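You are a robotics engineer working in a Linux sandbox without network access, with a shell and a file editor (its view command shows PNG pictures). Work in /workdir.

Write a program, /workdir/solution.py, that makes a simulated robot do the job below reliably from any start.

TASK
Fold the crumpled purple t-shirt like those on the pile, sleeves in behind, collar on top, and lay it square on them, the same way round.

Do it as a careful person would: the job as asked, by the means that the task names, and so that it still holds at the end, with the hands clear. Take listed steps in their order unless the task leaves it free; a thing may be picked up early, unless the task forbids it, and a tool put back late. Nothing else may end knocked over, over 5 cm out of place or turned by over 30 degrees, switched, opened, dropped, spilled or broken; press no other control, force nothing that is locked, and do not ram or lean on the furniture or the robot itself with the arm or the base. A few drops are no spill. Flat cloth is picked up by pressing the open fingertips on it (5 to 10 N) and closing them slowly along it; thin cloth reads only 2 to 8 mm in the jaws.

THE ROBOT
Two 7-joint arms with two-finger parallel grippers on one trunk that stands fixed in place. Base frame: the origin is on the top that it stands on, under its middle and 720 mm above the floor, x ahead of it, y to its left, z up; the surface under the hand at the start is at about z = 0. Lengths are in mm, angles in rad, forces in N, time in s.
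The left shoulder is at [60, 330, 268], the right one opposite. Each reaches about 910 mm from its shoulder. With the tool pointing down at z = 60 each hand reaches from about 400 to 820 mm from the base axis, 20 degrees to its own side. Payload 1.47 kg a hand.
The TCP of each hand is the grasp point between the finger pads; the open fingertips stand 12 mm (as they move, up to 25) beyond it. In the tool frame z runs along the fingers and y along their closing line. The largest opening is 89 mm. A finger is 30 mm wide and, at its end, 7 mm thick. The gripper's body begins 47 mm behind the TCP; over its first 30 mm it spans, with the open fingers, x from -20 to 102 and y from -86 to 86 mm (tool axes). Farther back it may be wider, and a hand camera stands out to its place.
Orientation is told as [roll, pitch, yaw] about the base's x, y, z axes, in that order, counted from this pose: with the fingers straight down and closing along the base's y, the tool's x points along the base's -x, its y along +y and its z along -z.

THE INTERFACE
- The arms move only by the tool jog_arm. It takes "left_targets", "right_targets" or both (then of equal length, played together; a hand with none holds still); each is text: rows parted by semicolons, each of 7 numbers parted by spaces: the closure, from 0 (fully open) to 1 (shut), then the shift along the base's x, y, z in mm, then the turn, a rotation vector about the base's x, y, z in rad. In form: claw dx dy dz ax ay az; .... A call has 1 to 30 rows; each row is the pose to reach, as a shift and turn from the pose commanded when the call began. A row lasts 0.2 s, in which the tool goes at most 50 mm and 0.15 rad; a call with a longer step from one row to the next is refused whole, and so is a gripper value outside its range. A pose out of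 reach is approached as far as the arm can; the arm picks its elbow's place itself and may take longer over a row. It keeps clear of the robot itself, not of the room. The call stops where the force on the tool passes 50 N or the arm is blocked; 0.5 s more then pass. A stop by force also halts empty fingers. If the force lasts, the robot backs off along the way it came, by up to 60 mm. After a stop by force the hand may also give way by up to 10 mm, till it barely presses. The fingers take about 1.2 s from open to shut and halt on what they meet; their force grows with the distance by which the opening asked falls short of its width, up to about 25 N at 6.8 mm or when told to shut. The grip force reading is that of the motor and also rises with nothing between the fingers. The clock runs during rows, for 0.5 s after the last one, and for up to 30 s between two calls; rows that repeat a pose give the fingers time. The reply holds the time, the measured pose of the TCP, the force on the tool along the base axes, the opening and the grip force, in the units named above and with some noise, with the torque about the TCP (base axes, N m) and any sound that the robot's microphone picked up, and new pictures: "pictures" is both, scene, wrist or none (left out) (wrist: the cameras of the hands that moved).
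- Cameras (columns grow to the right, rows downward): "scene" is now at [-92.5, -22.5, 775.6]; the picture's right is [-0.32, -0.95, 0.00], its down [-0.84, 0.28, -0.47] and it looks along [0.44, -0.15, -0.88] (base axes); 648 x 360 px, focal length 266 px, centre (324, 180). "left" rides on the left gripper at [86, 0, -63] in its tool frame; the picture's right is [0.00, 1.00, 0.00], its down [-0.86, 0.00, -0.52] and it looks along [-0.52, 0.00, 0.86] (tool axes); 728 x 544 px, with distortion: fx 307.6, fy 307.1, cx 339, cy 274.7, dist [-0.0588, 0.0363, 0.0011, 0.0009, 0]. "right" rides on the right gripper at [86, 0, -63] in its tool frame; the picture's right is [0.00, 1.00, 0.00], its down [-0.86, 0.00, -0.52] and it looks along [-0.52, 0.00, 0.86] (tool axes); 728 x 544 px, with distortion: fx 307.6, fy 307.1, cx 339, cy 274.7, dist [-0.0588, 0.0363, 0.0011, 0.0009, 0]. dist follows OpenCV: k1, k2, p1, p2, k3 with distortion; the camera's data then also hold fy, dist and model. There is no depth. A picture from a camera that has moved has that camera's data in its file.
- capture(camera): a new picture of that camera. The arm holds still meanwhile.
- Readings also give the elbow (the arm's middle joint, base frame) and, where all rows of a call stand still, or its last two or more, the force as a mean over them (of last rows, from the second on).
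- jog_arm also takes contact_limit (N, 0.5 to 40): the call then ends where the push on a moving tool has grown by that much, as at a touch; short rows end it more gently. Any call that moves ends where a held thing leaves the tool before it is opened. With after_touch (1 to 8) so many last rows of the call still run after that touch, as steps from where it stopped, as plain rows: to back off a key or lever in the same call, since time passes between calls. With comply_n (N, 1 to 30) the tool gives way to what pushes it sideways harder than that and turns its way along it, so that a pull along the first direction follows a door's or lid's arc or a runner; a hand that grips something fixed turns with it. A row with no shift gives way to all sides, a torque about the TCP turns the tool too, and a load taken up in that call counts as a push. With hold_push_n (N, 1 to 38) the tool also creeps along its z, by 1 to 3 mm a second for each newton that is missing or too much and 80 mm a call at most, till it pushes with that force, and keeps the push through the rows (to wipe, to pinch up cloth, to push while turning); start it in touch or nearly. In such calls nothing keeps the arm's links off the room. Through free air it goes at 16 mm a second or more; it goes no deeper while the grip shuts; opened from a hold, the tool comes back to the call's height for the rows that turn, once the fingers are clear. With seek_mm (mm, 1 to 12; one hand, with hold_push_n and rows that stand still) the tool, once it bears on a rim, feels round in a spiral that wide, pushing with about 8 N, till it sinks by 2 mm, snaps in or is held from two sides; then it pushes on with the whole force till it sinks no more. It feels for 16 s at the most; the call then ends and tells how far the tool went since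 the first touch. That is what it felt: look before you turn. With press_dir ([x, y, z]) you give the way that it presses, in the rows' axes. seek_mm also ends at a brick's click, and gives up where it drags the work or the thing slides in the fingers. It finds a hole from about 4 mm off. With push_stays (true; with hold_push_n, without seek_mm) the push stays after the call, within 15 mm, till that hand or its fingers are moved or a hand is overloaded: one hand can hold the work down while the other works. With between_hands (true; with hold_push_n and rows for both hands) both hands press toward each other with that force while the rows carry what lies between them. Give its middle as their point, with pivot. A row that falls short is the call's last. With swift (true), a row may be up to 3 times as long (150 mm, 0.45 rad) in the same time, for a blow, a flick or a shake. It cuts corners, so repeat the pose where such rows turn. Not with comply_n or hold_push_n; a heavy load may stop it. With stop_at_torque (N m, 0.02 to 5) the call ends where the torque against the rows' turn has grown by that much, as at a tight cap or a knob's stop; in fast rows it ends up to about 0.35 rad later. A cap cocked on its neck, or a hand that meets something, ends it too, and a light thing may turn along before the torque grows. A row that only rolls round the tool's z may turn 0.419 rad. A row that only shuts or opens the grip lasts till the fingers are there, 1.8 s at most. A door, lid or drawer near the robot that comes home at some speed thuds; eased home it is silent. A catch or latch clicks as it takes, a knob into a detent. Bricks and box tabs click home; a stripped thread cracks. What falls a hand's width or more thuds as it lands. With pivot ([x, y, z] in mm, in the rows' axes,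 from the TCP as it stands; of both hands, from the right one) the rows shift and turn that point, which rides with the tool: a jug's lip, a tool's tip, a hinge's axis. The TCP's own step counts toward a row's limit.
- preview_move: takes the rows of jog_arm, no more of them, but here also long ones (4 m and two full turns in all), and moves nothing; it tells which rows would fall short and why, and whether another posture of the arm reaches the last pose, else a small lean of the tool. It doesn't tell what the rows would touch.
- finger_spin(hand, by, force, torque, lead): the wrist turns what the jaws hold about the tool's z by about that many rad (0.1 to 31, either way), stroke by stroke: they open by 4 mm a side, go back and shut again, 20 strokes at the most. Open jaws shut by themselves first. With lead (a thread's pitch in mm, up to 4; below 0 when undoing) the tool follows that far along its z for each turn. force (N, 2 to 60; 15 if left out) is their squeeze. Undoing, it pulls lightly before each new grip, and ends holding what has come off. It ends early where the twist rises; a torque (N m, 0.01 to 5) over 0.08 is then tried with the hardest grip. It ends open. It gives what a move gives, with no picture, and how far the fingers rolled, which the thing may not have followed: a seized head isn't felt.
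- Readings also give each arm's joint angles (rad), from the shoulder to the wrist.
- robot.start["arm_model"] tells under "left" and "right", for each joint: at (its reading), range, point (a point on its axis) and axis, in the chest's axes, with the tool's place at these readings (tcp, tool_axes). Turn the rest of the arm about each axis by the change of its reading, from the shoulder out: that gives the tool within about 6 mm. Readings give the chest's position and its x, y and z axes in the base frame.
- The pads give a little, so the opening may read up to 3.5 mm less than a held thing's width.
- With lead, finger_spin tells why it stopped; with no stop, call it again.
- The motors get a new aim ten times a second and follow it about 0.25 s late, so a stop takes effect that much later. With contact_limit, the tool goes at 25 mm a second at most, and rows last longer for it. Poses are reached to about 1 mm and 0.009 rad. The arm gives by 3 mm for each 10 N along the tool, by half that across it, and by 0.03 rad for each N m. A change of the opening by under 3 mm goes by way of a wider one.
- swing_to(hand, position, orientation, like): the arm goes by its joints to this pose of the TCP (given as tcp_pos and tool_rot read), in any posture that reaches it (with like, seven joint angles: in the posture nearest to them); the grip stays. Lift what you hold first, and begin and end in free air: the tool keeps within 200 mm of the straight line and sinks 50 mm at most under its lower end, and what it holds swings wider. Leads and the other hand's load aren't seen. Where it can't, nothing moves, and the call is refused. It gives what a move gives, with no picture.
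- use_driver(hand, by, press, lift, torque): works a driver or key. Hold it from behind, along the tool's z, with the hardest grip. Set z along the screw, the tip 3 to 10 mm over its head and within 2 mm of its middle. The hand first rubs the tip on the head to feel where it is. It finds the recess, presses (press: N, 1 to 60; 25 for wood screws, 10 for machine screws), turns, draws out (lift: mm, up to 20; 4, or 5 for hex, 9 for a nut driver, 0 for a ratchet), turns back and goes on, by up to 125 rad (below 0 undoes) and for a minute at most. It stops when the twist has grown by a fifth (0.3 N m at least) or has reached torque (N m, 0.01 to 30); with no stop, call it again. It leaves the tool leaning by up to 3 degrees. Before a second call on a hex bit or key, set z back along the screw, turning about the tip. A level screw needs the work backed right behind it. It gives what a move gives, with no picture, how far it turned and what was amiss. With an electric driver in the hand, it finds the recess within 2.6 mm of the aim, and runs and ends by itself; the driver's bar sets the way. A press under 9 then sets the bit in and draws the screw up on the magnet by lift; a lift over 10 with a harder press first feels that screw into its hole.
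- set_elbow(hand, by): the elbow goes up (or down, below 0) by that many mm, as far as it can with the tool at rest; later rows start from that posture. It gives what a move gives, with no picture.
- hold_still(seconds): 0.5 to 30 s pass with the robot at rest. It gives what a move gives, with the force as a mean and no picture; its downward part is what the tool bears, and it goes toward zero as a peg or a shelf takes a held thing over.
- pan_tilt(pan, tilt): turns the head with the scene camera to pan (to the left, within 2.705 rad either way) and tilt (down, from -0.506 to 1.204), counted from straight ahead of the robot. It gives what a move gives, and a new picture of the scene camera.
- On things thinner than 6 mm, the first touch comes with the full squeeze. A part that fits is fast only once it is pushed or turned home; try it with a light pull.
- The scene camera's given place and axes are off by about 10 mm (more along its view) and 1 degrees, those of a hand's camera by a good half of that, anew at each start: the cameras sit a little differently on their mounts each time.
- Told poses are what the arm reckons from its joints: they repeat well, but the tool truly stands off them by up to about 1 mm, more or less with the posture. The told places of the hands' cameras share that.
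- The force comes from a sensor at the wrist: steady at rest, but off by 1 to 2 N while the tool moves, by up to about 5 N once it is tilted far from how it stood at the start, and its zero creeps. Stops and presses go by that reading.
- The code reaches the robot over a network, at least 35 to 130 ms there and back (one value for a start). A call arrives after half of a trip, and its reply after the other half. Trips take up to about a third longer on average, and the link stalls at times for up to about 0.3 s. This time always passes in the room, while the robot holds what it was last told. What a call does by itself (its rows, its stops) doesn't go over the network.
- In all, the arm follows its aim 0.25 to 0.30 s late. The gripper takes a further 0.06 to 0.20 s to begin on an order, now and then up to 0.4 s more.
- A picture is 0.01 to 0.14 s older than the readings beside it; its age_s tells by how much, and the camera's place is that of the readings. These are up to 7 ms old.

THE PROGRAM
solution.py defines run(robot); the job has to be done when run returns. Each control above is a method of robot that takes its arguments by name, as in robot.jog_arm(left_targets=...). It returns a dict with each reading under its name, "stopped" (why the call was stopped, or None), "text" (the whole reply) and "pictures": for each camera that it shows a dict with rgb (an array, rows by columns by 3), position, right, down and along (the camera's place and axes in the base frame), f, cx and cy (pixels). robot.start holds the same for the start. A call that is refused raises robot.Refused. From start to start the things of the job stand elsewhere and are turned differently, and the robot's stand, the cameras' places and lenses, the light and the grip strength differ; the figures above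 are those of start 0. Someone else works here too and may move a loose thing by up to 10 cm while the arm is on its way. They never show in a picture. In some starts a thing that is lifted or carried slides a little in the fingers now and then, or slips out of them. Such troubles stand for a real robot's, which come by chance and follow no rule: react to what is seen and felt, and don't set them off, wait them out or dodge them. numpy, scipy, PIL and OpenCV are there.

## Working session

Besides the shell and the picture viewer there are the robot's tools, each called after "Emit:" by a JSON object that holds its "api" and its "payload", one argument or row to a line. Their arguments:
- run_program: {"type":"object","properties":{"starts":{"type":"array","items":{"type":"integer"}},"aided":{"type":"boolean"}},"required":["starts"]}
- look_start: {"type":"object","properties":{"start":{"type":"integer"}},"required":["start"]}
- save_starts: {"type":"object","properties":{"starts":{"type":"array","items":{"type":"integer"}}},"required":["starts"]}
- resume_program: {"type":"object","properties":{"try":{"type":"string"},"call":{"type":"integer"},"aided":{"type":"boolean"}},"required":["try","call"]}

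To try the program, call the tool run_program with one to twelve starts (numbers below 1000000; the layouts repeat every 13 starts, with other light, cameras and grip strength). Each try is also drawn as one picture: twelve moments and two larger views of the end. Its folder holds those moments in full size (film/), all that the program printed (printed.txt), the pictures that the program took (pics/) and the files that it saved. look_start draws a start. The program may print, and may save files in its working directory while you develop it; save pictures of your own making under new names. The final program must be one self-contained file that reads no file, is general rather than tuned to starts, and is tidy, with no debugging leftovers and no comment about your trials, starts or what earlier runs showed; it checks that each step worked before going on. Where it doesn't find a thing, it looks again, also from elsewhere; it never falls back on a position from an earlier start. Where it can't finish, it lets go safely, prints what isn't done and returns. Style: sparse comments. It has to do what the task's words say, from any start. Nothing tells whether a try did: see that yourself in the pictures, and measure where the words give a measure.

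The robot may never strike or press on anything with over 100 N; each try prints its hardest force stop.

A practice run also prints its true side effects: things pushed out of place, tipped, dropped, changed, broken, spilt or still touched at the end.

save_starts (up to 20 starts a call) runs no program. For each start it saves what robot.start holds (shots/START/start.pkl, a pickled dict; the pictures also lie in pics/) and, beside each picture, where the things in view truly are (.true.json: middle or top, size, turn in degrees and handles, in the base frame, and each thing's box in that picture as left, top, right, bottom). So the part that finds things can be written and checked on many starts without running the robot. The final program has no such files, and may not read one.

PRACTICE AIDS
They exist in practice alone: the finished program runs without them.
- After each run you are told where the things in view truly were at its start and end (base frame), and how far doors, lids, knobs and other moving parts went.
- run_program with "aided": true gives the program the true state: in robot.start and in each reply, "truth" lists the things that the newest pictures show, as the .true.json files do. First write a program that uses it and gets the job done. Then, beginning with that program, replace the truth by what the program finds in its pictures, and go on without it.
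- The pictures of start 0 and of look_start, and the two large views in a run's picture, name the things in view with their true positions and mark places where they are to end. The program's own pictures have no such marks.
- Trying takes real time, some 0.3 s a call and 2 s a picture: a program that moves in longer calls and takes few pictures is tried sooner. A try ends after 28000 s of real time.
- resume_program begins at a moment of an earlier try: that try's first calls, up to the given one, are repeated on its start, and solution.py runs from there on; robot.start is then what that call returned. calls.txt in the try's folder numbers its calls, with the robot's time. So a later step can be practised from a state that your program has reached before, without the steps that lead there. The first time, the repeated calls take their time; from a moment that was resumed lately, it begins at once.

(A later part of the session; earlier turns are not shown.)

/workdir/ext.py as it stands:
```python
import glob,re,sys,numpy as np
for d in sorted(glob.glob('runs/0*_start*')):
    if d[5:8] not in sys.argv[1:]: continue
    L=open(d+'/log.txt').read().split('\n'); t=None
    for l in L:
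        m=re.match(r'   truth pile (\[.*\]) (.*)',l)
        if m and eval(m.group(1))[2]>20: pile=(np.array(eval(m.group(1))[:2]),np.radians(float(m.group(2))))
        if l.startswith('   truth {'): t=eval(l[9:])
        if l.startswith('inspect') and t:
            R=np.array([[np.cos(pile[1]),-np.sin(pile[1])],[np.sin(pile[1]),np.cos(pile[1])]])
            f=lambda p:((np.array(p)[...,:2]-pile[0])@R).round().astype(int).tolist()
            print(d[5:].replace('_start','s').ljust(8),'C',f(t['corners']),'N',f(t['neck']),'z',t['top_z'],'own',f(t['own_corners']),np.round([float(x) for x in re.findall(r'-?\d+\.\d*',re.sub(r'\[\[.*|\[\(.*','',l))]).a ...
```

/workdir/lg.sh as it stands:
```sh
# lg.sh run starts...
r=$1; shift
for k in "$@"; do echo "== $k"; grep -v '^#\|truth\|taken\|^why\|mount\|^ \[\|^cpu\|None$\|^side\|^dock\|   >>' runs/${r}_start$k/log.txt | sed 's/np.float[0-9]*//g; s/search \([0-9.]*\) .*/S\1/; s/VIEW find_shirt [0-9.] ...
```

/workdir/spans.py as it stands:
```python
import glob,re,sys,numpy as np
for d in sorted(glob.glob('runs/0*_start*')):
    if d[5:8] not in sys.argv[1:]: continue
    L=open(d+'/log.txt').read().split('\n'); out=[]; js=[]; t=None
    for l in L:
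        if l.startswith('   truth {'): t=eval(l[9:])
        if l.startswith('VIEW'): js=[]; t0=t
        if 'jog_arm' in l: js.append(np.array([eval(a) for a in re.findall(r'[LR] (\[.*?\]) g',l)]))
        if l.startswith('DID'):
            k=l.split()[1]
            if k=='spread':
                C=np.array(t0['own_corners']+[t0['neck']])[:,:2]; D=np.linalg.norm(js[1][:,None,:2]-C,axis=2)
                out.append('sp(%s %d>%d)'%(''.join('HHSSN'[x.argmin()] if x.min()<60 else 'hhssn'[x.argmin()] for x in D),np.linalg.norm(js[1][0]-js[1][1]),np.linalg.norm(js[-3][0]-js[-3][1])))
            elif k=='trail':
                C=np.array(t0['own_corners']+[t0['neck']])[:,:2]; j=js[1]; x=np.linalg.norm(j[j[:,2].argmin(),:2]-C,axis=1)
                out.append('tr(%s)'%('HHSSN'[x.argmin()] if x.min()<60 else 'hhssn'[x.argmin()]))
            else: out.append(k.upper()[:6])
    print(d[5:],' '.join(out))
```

Emit:
{"api": "run_program", "payload": {
  "starts": [81,94,88,101,114,73,86,168,57,28,35,52],
  "aided": true
}}

```text
start 81: the program ran to its end; ended at 416 s after 200 calls; force stops 0; side effects: none; picture: runs/026_start81/film.png
truly, at the start (base frame, mm): purple t-shirt middle [162.0, -144.0, 24.0], its own corners (two of the hem, then the upper outer ends) [[209.0, -94.0, 1.0], [191.0, -112.0, 2.0], [108.0, -128.0, 1.0], [287.0, -185.0, 1.0]], the middle of its top edge [155.0, -211.0, 2.0], 21% lying open; folded purple t-shirt middle [427.0, 75.0, 31.0], turned 136.0 degrees; folded purple t-shirt middle [432.0, 75.0, 10.0], turned 134.0 degrees
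truly, at the end (base frame, mm): purple t-shirt middle [444.0, 77.0, 54.0], its own corners (two of the hem, then the upper outer ends) [[438.0, -16.0, 45.0], [372.0, 17.0, 43.0], [436.0, 52.0, 47.0], [417.0, 83.0, 63.0]], the middle of its top edge [359.0, -22.0, 40.0], 29% lying open

start 94: the program ran to its end; ended at 1029 s after 425 calls; force stops 0; side effects: none; picture: runs/026_start94/film.png
truly, at the start (base frame, mm): purple t-shirt middle [162.0, -144.0, 24.0], its own corners (two of the hem, then the upper outer ends) [[209.0, -94.0, 1.0], [191.0, -112.0, 2.0], [108.0, -128.0, 1.0], [287.0, -185.0, 1.0]], the middle of its top edge [155.0, -211.0, 2.0], 21% lying open; folded purple t-shirt middle [427.0, 75.0, 31.0], turned 136.0 degrees; folded purple t-shirt middle [432.0, 75.0, 10.0], turned 134.0 degrees
truly, at the end (base frame, mm): purple t-shirt middle [359.0, 30.0, 23.0], its own corners (two of the hem, then the upper outer ends) [[339.0, 119.0, 18.0], [474.0, 259.0, -3.0], [203.0, 174.0, 1.0], [414.0, -161.0, -81.0]], the middle of its top edge [258.0, -103.0, 2.0], 52% lying open

start 88: the program ran to its end; ended at 1035 s after 416 calls; force stops 0; side effects: none; picture: runs/026_start88/film.png
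truly, at the start (base frame, mm): purple t-shirt middle [144.0, -153.0, 24.0], its own corners (two of the hem, then the upper outer ends) [[201.0, -115.0, 1.0], [180.0, -128.0, 2.0], [95.0, -126.0, 1.0], [258.0, -221.0, 1.0]], the middle of its top edge [123.0, -218.0, 2.0], 21% lying open; folded purple t-shirt middle [427.0, 5.0, 31.0], turned 136.0 degrees; folded purple t-shirt middle [432.0, 4.0, 10.0], turned 134.0 degrees
truly, at the end (base frame, mm): purple t-shirt middle [247.0, 168.0, 13.0], its own corners (two of the hem, then the upper outer ends) [[237.0, 42.0, 2.0], [221.0, -57.0, 2.0], [349.0, 157.0, 13.0], [144.0, 216.0, 1.0]], the middle of its top edge [301.0, 342.0, 10.0], 44% lying open

start 101: the program ran to its end; ended at 387 s after 195 calls; force stops 0; side effects: none; picture: runs/026_start101/film.png
truly, at the start (base frame, mm): purple t-shirt middle [144.0, -153.0, 24.0], its own corners (two of the hem, then the upper outer ends) [[201.0, -115.0, 1.0], [180.0, -128.0, 2.0], [95.0, -126.0, 1.0], [258.0, -221.0, 1.0]], the middle of its top edge [123.0, -218.0, 2.0], 21% lying open; folded purple t-shirt middle [427.0, 5.0, 31.0], turned 136.0 degrees; folded purple t-shirt middle [432.0, 4.0, 10.0], turned 134.0 degrees
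truly, at the end (base frame, mm): purple t-shirt middle [436.0, 1.0, 54.0], its own corners (two of the hem, then the upper outer ends) [[446.0, -90.0, 43.0], [373.0, -73.0, 44.0], [433.0, -25.0, 42.0], [418.0, -3.0, 56.0]], the middle of its top edge [367.0, -91.0, 58.0], 29% lying open

start 114: the program ran to its end; ended at 1028 s after 434 calls; force stops 0; side effects: none; picture: runs/026_start114/film.png
truly, at the start (base frame, mm): purple t-shirt middle [144.0, -153.0, 24.0], its own corners (two of the hem, then the upper outer ends) [[201.0, -115.0, 1.0], [180.0, -128.0, 2.0], [95.0, -126.0, 1.0], [258.0, -221.0, 1.0]], the middle of its top edge [123.0, -218.0, 2.0], 21% lying open; folded purple t-shirt middle [427.0, 5.0, 31.0], turned 136.0 degrees; folded purple t-shirt middle [432.0, 4.0, 10.0], turned 134.0 degrees
truly, at the end (base frame, mm): purple t-shirt middle [298.0, -38.0, 29.0], its own corners (two of the hem, then the upper outer ends) [[232.0, 121.0, 2.0], [126.0, -163.0, 2.0], [332.0, -184.0, 20.0], [384.0, 64.0, 78.0]], the middle of its top edge [382.0, 17.0, 64.0], 44% lying open

start 73: the program ran to its end; ended at 321 s after 139 calls; force stops 0; side effects: none; picture: runs/026_start73/film.png
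truly, at the start (base frame, mm): purple t-shirt middle [308.0, -290.0, 24.0], its own corners (two of the hem, then the upper outer ends) [[345.0, -232.0, 1.0], [330.0, -253.0, 2.0], [252.0, -284.0, 1.0], [439.0, -306.0, 1.0]], the middle of its top edge [314.0, -357.0, 2.0], 20% lying open; folded purple t-shirt middle [569.0, -66.0, 31.0], turned 136.0 degrees; folded purple t-shirt middle [573.0, -67.0, 10.0], turned 134.0 degrees
truly, at the end (base frame, mm): purple t-shirt middle [571.0, -64.0, 55.0], its own corners (two of the hem, then the upper outer ends) [[533.0, -175.0, 46.0], [504.0, -120.0, 43.0], [570.0, -92.0, 42.0], [541.0, -70.0, 66.0]], the middle of its top edge [485.0, -152.0, 54.0], 29% lying open

start 86: the program ran to its end; ended at 299 s after 134 calls; force stops 0; side effects: none; picture: runs/026_start86/film.png
truly, at the start (base frame, mm): purple t-shirt middle [308.0, -290.0, 24.0], its own corners (two of the hem, then the upper outer ends) [[345.0, -232.0, 1.0], [330.0, -253.0, 2.0], [252.0, -284.0, 1.0], [439.0, -306.0, 1.0]], the middle of its top edge [314.0, -357.0, 2.0], 20% lying open; folded purple t-shirt middle [569.0, -66.0, 31.0], turned 136.0 degrees; folded purple t-shirt middle [573.0, -67.0, 10.0], turned 134.0 degrees
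truly, at the end (base frame, mm): purple t-shirt middle [581.0, -66.0, 54.0], its own corners (two of the hem, then the upper outer ends) [[537.0, -162.0, 43.0], [509.0, -135.0, 43.0], [582.0, -95.0, 43.0], [558.0, -60.0, 64.0]], the middle of its top edge [488.0, -148.0, 43.0], 27% lying open

start 168: the program ran to its end; ended at 434 s after 195 calls; force stops 0; side effects: none; picture: runs/026_start168/film.png
truly, at the start (base frame, mm): purple t-shirt middle [249.0, -276.0, 24.0], its own corners (two of the hem, then the upper outer ends) [[307.0, -238.0, 1.0], [285.0, -251.0, 2.0], [200.0, -247.0, 1.0], [362.0, -344.0, 1.0]], the middle of its top edge [227.0, -339.0, 2.0], 21% lying open; folded purple t-shirt middle [555.0, -299.0, 31.0], turned 91.0 degrees; folded purple t-shirt middle [558.0, -303.0, 10.0], turned 89.0 degrees
truly, at the end (base frame, mm): purple t-shirt middle [571.0, -299.0, 54.0], its own corners (two of the hem, then the upper outer ends) [[454.0, -370.0, 43.0], [481.0, -308.0, 43.0], [571.0, -317.0, 43.0], [546.0, -286.0, 63.0]], the middle of its top edge [444.0, -285.0, 46.0], 28% lying open; folded purple t-shirt middle [563.0, -292.0, 31.0], turned 92.0 degrees; folded purple t-shirt middle [566.0, -290.0, 10.0], turned 89.0 degrees

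start 57: the program ran to its end; ended at 316 s after 137 calls; force stops 0; side effects: none; picture: runs/026_start57/film.png
truly, at the start (base frame, mm): purple t-shirt middle [198.0, -144.0, 24.0], its own corners (two of the hem, then the upper outer ends) [[266.0, -131.0, 1.0], [240.0, -135.0, 2.0], [164.0, -99.0, 1.0], [276.0, -250.0, 1.0]], the middle of its top edge [153.0, -194.0, 2.0], 21% lying open; folded purple t-shirt middle [505.0, -249.0, 31.0], turned 91.0 degrees; folded purple t-shirt middle [508.0, -253.0, 10.0], turned 89.0 degrees
truly, at the end (base frame, mm): purple t-shirt middle [513.0, -257.0, 55.0], its own corners (two of the hem, then the upper outer ends) [[420.0, -350.0, 43.0], [424.0, -267.0, 43.0], [501.0, -253.0, 42.0], [493.0, -249.0, 66.0]], the middle of its top edge [397.0, -240.0, 50.0], 28% lying open; folded purple t-shirt middle [505.0, -249.0, 31.0], turned 91.0 degrees; folded purple t-shirt middle [508.0, -253.0, 10.0], turned 89.0 degrees

start 28: the program ran to its end; ended at 344 s after 154 calls; force stops 0; side effects: none; picture: runs/026_start28/film.png
truly, at the start (base frame, mm): purple t-shirt middle [458.0, 153.0, 24.0], its own corners (two of the hem, then the upper outer ends) [[424.0, 213.0, 1.0], [436.0, 191.0, 2.0], [426.0, 107.0, 1.0], [534.0, 262.0, 1.0]], the middle of its top edge [520.0, 127.0, 2.0], 21% lying open; folded purple t-shirt middle [278.0, 427.0, 31.0], turned -134.0 degrees; folded purple t-shirt middle [279.0, 432.0, 10.0], turned -136.0 degrees
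truly, at the end (base frame, mm): purple t-shirt middle [269.0, 432.0, 53.0], its own corners (two of the hem, then the upper outer ends) [[364.0, 392.0, 43.0], [329.0, 331.0, 43.0], [277.0, 451.0, 42.0], [282.0, 385.0, 51.0]], the middle of its top edge [353.0, 336.0, 45.0], 29% lying open; folded purple t-shirt middle [277.0, 424.0, 31.0], turned -132.0 degrees; folded purple t-shirt middle [285.0, 422.0, 10.0], turned -134.0 degrees

start 35: the program ran to its end; ended at 347 s after 151 calls; force stops 0; side effects: none; picture: runs/026_start35/film.png
truly, at the start (base frame, mm): purple t-shirt middle [494.0, 196.0, 24.0], its own corners (two of the hem, then the upper outer ends) [[428.0, 216.0, 1.0], [452.0, 207.0, 2.0], [504.0, 140.0, 1.0], [474.0, 327.0, 1.0]], the middle of its top edge [557.0, 220.0, 2.0], 21% lying open; folded purple t-shirt middle [349.0, 498.0, 31.0], turned -134.0 degrees; folded purple t-shirt middle [349.0, 503.0, 10.0], turned -136.0 degrees
truly, at the end (base frame, mm): purple t-shirt middle [347.0, 495.0, 54.0], its own corners (two of the hem, then the upper outer ends) [[458.0, 444.0, 43.0], [419.0, 427.0, 43.0], [359.0, 488.0, 42.0], [347.0, 458.0, 64.0]], the middle of its top edge [424.0, 400.0, 45.0], 28% lying open; folded purple t-shirt middle [345.0, 485.0, 31.0], turned -136.0 degrees; folded purple t-shirt middle [346.0, 479.0, 10.0], turned -137.0 degrees

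start 52: the program ran to its end; ended at 352 s after 154 calls; force stops 0; side effects: merch tee on the floor; picture: runs/026_start52/film.png
truly, at the start (base frame, mm): purple t-shirt middle [333.0, -56.0, 24.0], its own corners (two of the hem, then the upper outer ends) [[333.0, 13.0, 1.0], [332.0, -13.0, 2.0], [282.0, -81.0, 1.0], [453.0, 0.0, 1.0]], the middle of its top edge [374.0, -110.0, 2.0], 20% lying open; folded purple t-shirt middle [349.0, 256.0, 31.0], turned -179.0 degrees; folded purple t-shirt middle [352.0, 258.0, 10.0], turned 179.0 degrees
truly, at the end (base frame, mm): purple t-shirt middle [580.0, -17.0, -694.0], its own corners (two of the hem, then the upper outer ends) [[662.0, -164.0, -707.0], [539.0, -103.0, -718.0], [433.0, 49.0, -644.0], [713.0, -123.0, -701.0]], the middle of its top edge [657.0, -64.0, -696.0], 29% lying open; folded purple t-shirt middle [349.0, 256.0, 31.0], turned -179.0 degrees; folded purple t-shirt middle [352.0, 258.0, 10.0], turned 179.0 degrees
```

```bash
cd /workdir; python spans.py 026 | sed 's/FLATTE/FL/g; s/FOLD_H/HALF/g; s/FOLD_S/SIDES/g; s/MAKE_R/R/'; python sides2.py 026; python ext.py 026 | cut -c1-200 | sed 's/own \[\[.*\]\] //'; sh lg.sh 026 52; grep -h '^[a-z].* [a-z]* [a-z]* ' runs/026*/log.txt | grep -v 'search\|why\|dock' | cut -c1-90 | sort | uniq -c
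```

```text
026_start101 R tr(S) sp(HS 498>545) FL HALF SIDES
026_start114 R tr(S) sp(HS 527>544) FL HALF SIDES tr(s) tr(H) tr(S) sp(HS 469>477) tr(n) tr(H) sp(Hn 477>486) tr(S) tr(s) sp(SS 433>461) tr(h) tr(S) sp(HS 460>486) tr(S) tr(H) FL
026_start168 tr(S) sp(HS 511>538) FL FL HALF SIDES
026_start28 tr(S) sp(SH 483>509) FL HALF SIDES
026_start35 tr(S) sp(SS 493>516) HALF SIDES
026_start52 tr(S) sp(SS 475>506) FL HALF sp(SS 373>384) sp(SS 358>372)
026_start57 tr(S) sp(HS 512>537) FL HALF SIDES
026_start73 tr(S) sp(HS 505>545) FL HALF SIDES
026_start81 R tr(S) sp(SS 467>476) FL HALF SIDES
026_start86 tr(S) sp(HS 480>509) FL HALF SIDES
026_start88 tr(S) sp(HS 466>477) FL HALF tr(N) sp(Nh 416>426) tr(S) tr(S) sp(SH 476>502) tr(S) tr(H) sp(SH 500>508) tr(H) tr(N) sp(HN 443>453) tr(S) tr(h) sp(SH 415>463) tr(h) tr(n) sp(NH 454>502) tr(h) tr(N)
026_start94 R tr(S) sp(SH 469>498) tr(s) sp(sH 494>521) tr(S) tr(s) sp(hS 424>473) tr(N) tr(H) FL tr(S) sp(SS 412>461) tr(S) sp(SH 503>531) tr(N) tr(H) sp(NH 479>507) tr(H) tr(s) sp(Hs 482>512) tr(H) tr(s) sp(Hs 486>513)
026s101  L10 [-233.   10.    3.] R collar 7.9 7.7 7.7 fold 6.8 5.9 5.9 [173, 176, 175] pull 0.3 [-120. -121.  115.  134.]
026s114  L10 [-243.   10.    1.] R collar 5.9 5.9 5.9 fold 6.9 5.9 5.9 [183, 186, 184] pull -0.2 [-123. -122.  105.  133.]
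026s168  L12 [-244.   10.    2.] L collar 7.3 6.8 6.8 6.8 fold 6.8 6.5 6.5 6.5 [171, 161, 161, 179] pull 1.5 [-114. -128.  100.  131.]
026s28   L2  [-245.   11.    3.] R collar 6.7 6.4 6.4 fold 7.7 6.7 7.0 [183, 189, 186] pull 0.4 [-114. -128.  105.  128.]
026s35   L9  [-242.   11.    1.] R collar 6.3 5.9 5.9 fold 5.9 5.9 5.9 [180, 185, 183] pull 0.7 [-114. -123.   95.  126.]
026s57   L5  [-241.   14.    4.] L collar 7.7 7.1 7.1 7.1 fold 6.8 6.0 6.0 6.0 [177, 174, 173, 189] pull 2.2 [-118. -123.   99.  125.]
026s73   L8  [-244.   11.    2.] R collar 6.8 6.5 6.5 fold 6.8 6.1 4.9 [182, 184, 182] pull 0.8 [-111. -124.  108.  136.]
026s81   L3  [-251.   10.    2.] R collar 6.8 6.4 6.4 6.4 fold 5.6 4.8 4.8 4.8 [191, 201, 200, 202] pull 2.1 [-119. -128.  101.  130.]
026s86   L8  [-244.    3.    8.] R collar 5.9 5.6 5.9 fold 5.9 5.2 4.9 [186, 188, 186] pull 0.2 [-116. -127.  100.  125.]
026s101  C [[106, -98], [70, 132], [-106, 89], [-105, -115]] N [-9, 110] z 85.0 [-120, -121, 115, 134]
026s101  C [[106, -99], [72, 133], [-109, 87], [-110, -109]] N [-7, 112] z 79.0 [-120, -126, 116, 127]
026s114  C [[90, -110], [101, 121], [-117, 117], [-103, -116]] N [-13, 117] z 84.0 [-123, -122, 105, 133]
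026s168  C [[93, 105], [-104, 112], [-99, -114], [78, -126]] N [14, 120] z 87.0 [-114, -128, 100, 131]
026s168  C [[91, 105], [-106, 114], [-105, -114], [75, -128]] N [11, 119] z 79.0 [-109, -127, 109, 127]
026s28   C [[87, -126], [96, 110], [-111, 98], [-104, -114]] N [15, 117] z 85.0 [-114, -128, 105, 128]
026s28   C [[94, -130], [96, 109], [-111, 96], [-106, -120]] N [15, 115] z 75.0 [-109, -128, 111, 127]
026s35   C [[97, 101], [-103, 111], [-102, -116], [80, -119]] N [6, 116] z 84.0 [-114, -123, 95, 126]
026s35   C [[81, -117], [87, 109], [-108, 110], [-109, -116]] N [2, 116] z 75.0 [-105, -124, 106, 123]
026s52   C [[-80, 208], [-306, 425], [-366, 268], [-140, 146]] N [-302, 325] z -627.0 [-99, -122, 95, 116]
026s57   C [[75, -115], [78, 125], [-105, 102], [-100, -115]] N [11, 109] z 90.0 [-118, -123, 99, 125]
026s57   C [[75, -118], [78, 125], [-105, 102], [-103, -116]] N [11, 108] z 81.0 [-120, -123, 99, 123]
026s73   C [[73, -114], [99, 115], [-100, 105], [-93, -115]] N [-1, 121] z 86.0 [-111, -124, 108, 136]
026s73   C [[73, -116], [100, 114], [-100, 105], [-97, -114]] N [1, 120] z 78.0 [-111, -125, 108, 135]
026s81   C [[86, -118], [84, 112], [-111, 94], [-103, -119]] N [-3, 123] z 82.0 [-119, -128, 101, 130]
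026s81   C [[90, -117], [86, 114], [-111, 94], [-103, -119]] N [-3, 124] z 75.0 [-111, -130, 112, 129]
026s86   C [[79, -115], [93, 108], [-114, 93], [-100, -116]] N [1, 116] z 92.0 [-116, -127, 100, 125]
026s86   C [[81, -116], [94, 107], [-114, 93], [-107, -118]] N [1, 115] z 81.0 [-116, -129, 100, 124]
== 52
|V 52.6 1|S0.67|S0.17|TRAIL
V 90.6 1|S1.70|SPREAD
V 135.1 1|face 0.0 [0. 0.] [0.06]|shoulders [ 109. -150.] -163|hem [   8. -159.] -168|S8.61|S3.10|FLATTEN
V 184.1 2|half -449.65 -8.82 1.22 0.01 -182.14 175.63 -218.37 240.18|face 0.64 [-171.79  165.38] [0.]|S0.74|FOLD_HALF
V 223.8 1|half -229.72 22.54 1.19 0.04 -182.17 180.48 -208.49 201.17|face 0.10 [0. 0.] [0.51]|shoulders [ 411. -337.] -59|S2.23|SPREAD
V 263.6 1|half -311.67 2.50 9.86 0.69 -243.76 56.60 -245.06 66.63|face 0.09 [-164.24  135.87] [0.2]|S2.39|SPREAD|inspect [ -99.37 -122.08] [ 95.06 116.13] [[0.28, 0.15, 0.23], [0.39, 0.2, 0.18], [0.0, 0.02, 0.14], [0.59, 0.09, 0.1]] [(0.61)]|the shirt was not found|Not done: the shirt is not folded|

      1 a move fell short
      4 a pinch caught too little cloth
      1 face 0.009269425047519193 [  0.   239.71] [0.]
      1 face 0.013535942356135916 [  0.   239.99] [0.02]
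      1 face 0.04232576218518344 [  0.   239.94] [0.]
      1 face 0.07951573337042897 [-139.17    0.  ] [0.]
      1 face 0.14162284577091458 [  0.   140.78] [0.06]
      1 face 0.14921757185642937 [  0.   198.57] [0.41]
      1 face 0.19759712300517343 [  0.   160.91] [0.04]
      1 face 0.3843420263366914 [-165.7   149.26] [0.]
      1 face 0.4181599806655537 [  0.   161.58] [0.]
      1 find_hem [   8. -159.] -168
      1 find_shoulders [432.   5.] -69
      1 mount_errors [[  0.88  -0.69   0.33   0.12   5.29 -13.42]
      1 mount_errors [[ 0.42  0.6   0.19  0.02 -1.23  0.46]
      1 mount_errors [[-0.12  0.03 -0.7   1.8   6.3  -3.55]
      1 mount_errors [[-0.2   0.31  0.88 -2.12 -5.51  8.8 ]
      1 mount_errors [[-0.41 -0.49  0.9   4.84 -3.02  1.39]
      1 side -51.0 [12.84 13.19 18.4  19.57  1.9   1.89  2.87  1.85 15.98 15.1  20.18 19.4   1.07 
      1 side -51.0 [20.51 10.69 20.03  9.5   4.75 10.76  7.2  10.83 21.22 11.34 20.82 10.15  1.58 
      1 side -63.0 [12.51 10.72 13.03  0.94 17.9  18.35 19.86 27.29 10.56 10.3   2.98  0.6  12.77 
      1 the shirt does not lie neatly on the pile
      1 the shirt was not found
```

```bash
cd /workdir && python pinches.py v/a.png 026 52 trail,spread,flatten,fold_half,fold_sides 380 2.0
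```

```text
11
```

View /workdir/v/a.png

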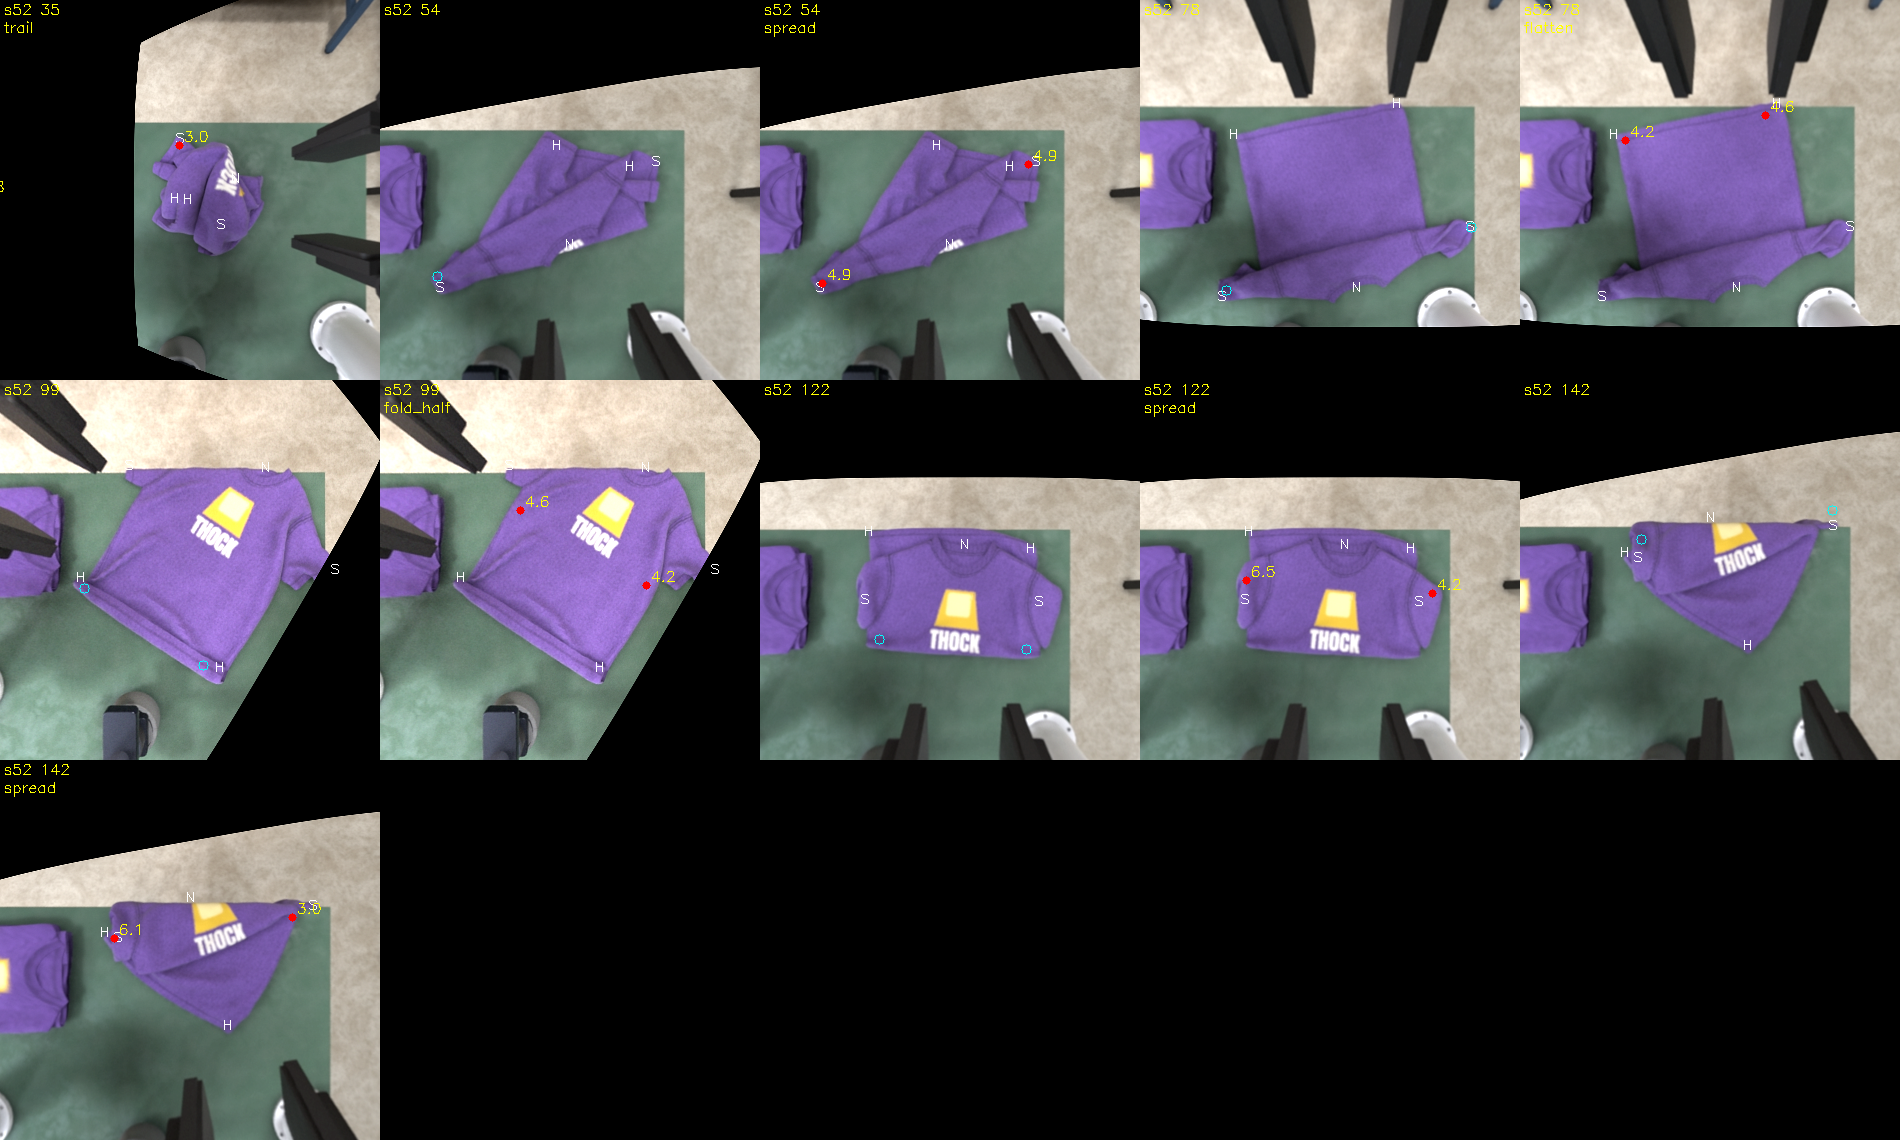

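```bash
cd /workdir && sh lg.sh 026 88 114 94 | cut -c1-230 | awk '/^==/{n=0} n++<13'; grep dock runs/026_start88/log.txt | head -3;  grep 'fell short' -B3 runs/026*/log.txt | cut -c1-250
```

```text
== 88
|V 56.5 1|S2.69|S1.24|TRAIL
V 94.8 1|S4.70|SPREAD
V 143.7 2|face 0.09 [0. 0.] [0.02]|shoulders [229. -94.] -155|S3.25|FLATTEN
V 190.4 2|half -297.74 -36.59 64.19 -0.06 -135.52 175.24 -214.52 241.70|face 0.45 [-144.83  167.28] [0.]|S10.78|FOLD_HALF
V 231.6 1|half -226.76 8.81 0.99 -0.20 -119.74 193.44 -207.09 197.87|face 0.01 [  0.   239.99] [0.02]|face 0.19 [  0.   160.91] [0.04]|shoulders [243. 125.] -107|S2.72|S6.26|S7.20|S11.41|S0.96|S0.87|TRAIL
V 277.0 1|face 0.00 [  0.   239.71] [0.]|S4.60|SPREAD
V 310.9 1|S0.84|S0.86|TRAIL
V 355.6 1|S0.83|S0.89|TRAIL
V 393.4 1|face 0.00 [0. 0.] [0.]|S4.70|SPREAD
V 429.3 1|S0.81|S0.89|TRAIL
V 468.0 1|face 0.00 [0. 0.] [0.02]|S0.83|S0.91|TRAIL
V 510.3 1|S4.73|SPREAD
== 114
|V 50.9 1|MAKE_ROOM
V 71.2 1|S2.46|S1.08|TRAIL
V 105.1 1|S3.53|SPREAD
V 153.2 2|face 0.07 [-139.17    0.  ] [0.]|shoulders [220. -68.] 170|S2.46|FLATTEN
V 196.5 2|half -257.33 -0.01 51.09 -0.44 -186.73 257.83 -186.73 272.02|face 0.56 [-172.15  167.27] [0.]|S4.14|FOLD_HALF
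V 229.8 1|half -243.25 9.52 1.01 -0.12 -166.18 196.85 -175.32 231.97|FOLD_SIDES|inspect [-123.15 -121.56] [104.81 132.87] [[0.52, 0.2, 0.33], [0.75, 0.44, 0.04], [0.02, 0.05, 0.12], [0.13, 0.13, 0.18]] [(1.19)]|the shirt does not 
V 318.2 1|face 0.01 [0. 0.] [0.08]|S0.62|S0.62|TRAIL
V 360.1 1|face 0.01 [0. 0.] [0.]|S1.01|S0.68|TRAIL
V 401.1 1|face 0.00 [0. 0.] [0.]|S3.23|SPREAD
V 436.3 1|S0.62|S0.66|TRAIL
V 482.6 1|S0.53|S0.45|TRAIL
V 514.3 1|face 0.02 [0. 0.] [0.]|S3.54|SPREAD
== 94
|V 57.8 1|MAKE_ROOM
V 84.5 1|S1.33|S1.01|TRAIL
V 125.1 1|face 0.00 [0. 0.] [0.02]|S3.36|SPREAD
V 168.6 2|face 0.00 [0. 0.] [0.02]|S0.79|S0.89|TRAIL
V 211.8 1|S3.45|SPREAD
V 249.8 1|S0.66|S0.57|TRAIL
V 289.7 1|S0.55|S0.70|TRAIL
V 320.0 1|S5.62|SPREAD
V 355.7 1|S0.52|S0.56|TRAIL
V 398.5 1|S0.91|S0.67|TRAIL
V 443.6 1|half -219.53 -39.01 36.29 1.65 -342.97 1.17 -506.95 17.82|shoulders [179. 208.] 158|S3.24|FLATTEN
V 491.7 1|S0.48|S2.37|TRAIL
dock (np.float64(2.7948413436860915), [])
dock (np.float64(2.7948413436860915), [])
dock (np.float64(2.7948413436860915), [])
runs/026_start88/log.txt-#235 jog_arm real 28 t=580.6 L [293.0, 246.6, 622.3] g3.7 F[-0.3, -0.7, -0.7] q3=-0.20 q7=-0.98 R [340.0, -429.6, 524.9] g31.3 F[0.2, 0.0, 0.3] q3=0.00 q7=-0.34 
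runs/026_start88/log.txt-#236 jog_arm real 15 t=585.0 L [202.3, -137.8, 213.3] g3.7 F[0.0, -0.6, -0.2] q3=0.17 q7=-1.12 R [339.9, -429.6, 524.9] g31.3 F[0.3, 0.0, 0.5] q3=0.00 q7=-0.34 
runs/026_start88/log.txt-   >> left hand out of reach, approached as far as the arm can: row 19 (row 19: the arm would meet the other arm; short by 5.0 mm and 0.0 rad)
runs/026_start88/log.txt:a move fell short
```

```bash
cd /workdir && python pinches.py v/a.png 026 94 trail,spread,flatten,fold_half,fold_sides 340 2.15 x
```

```text
23
```

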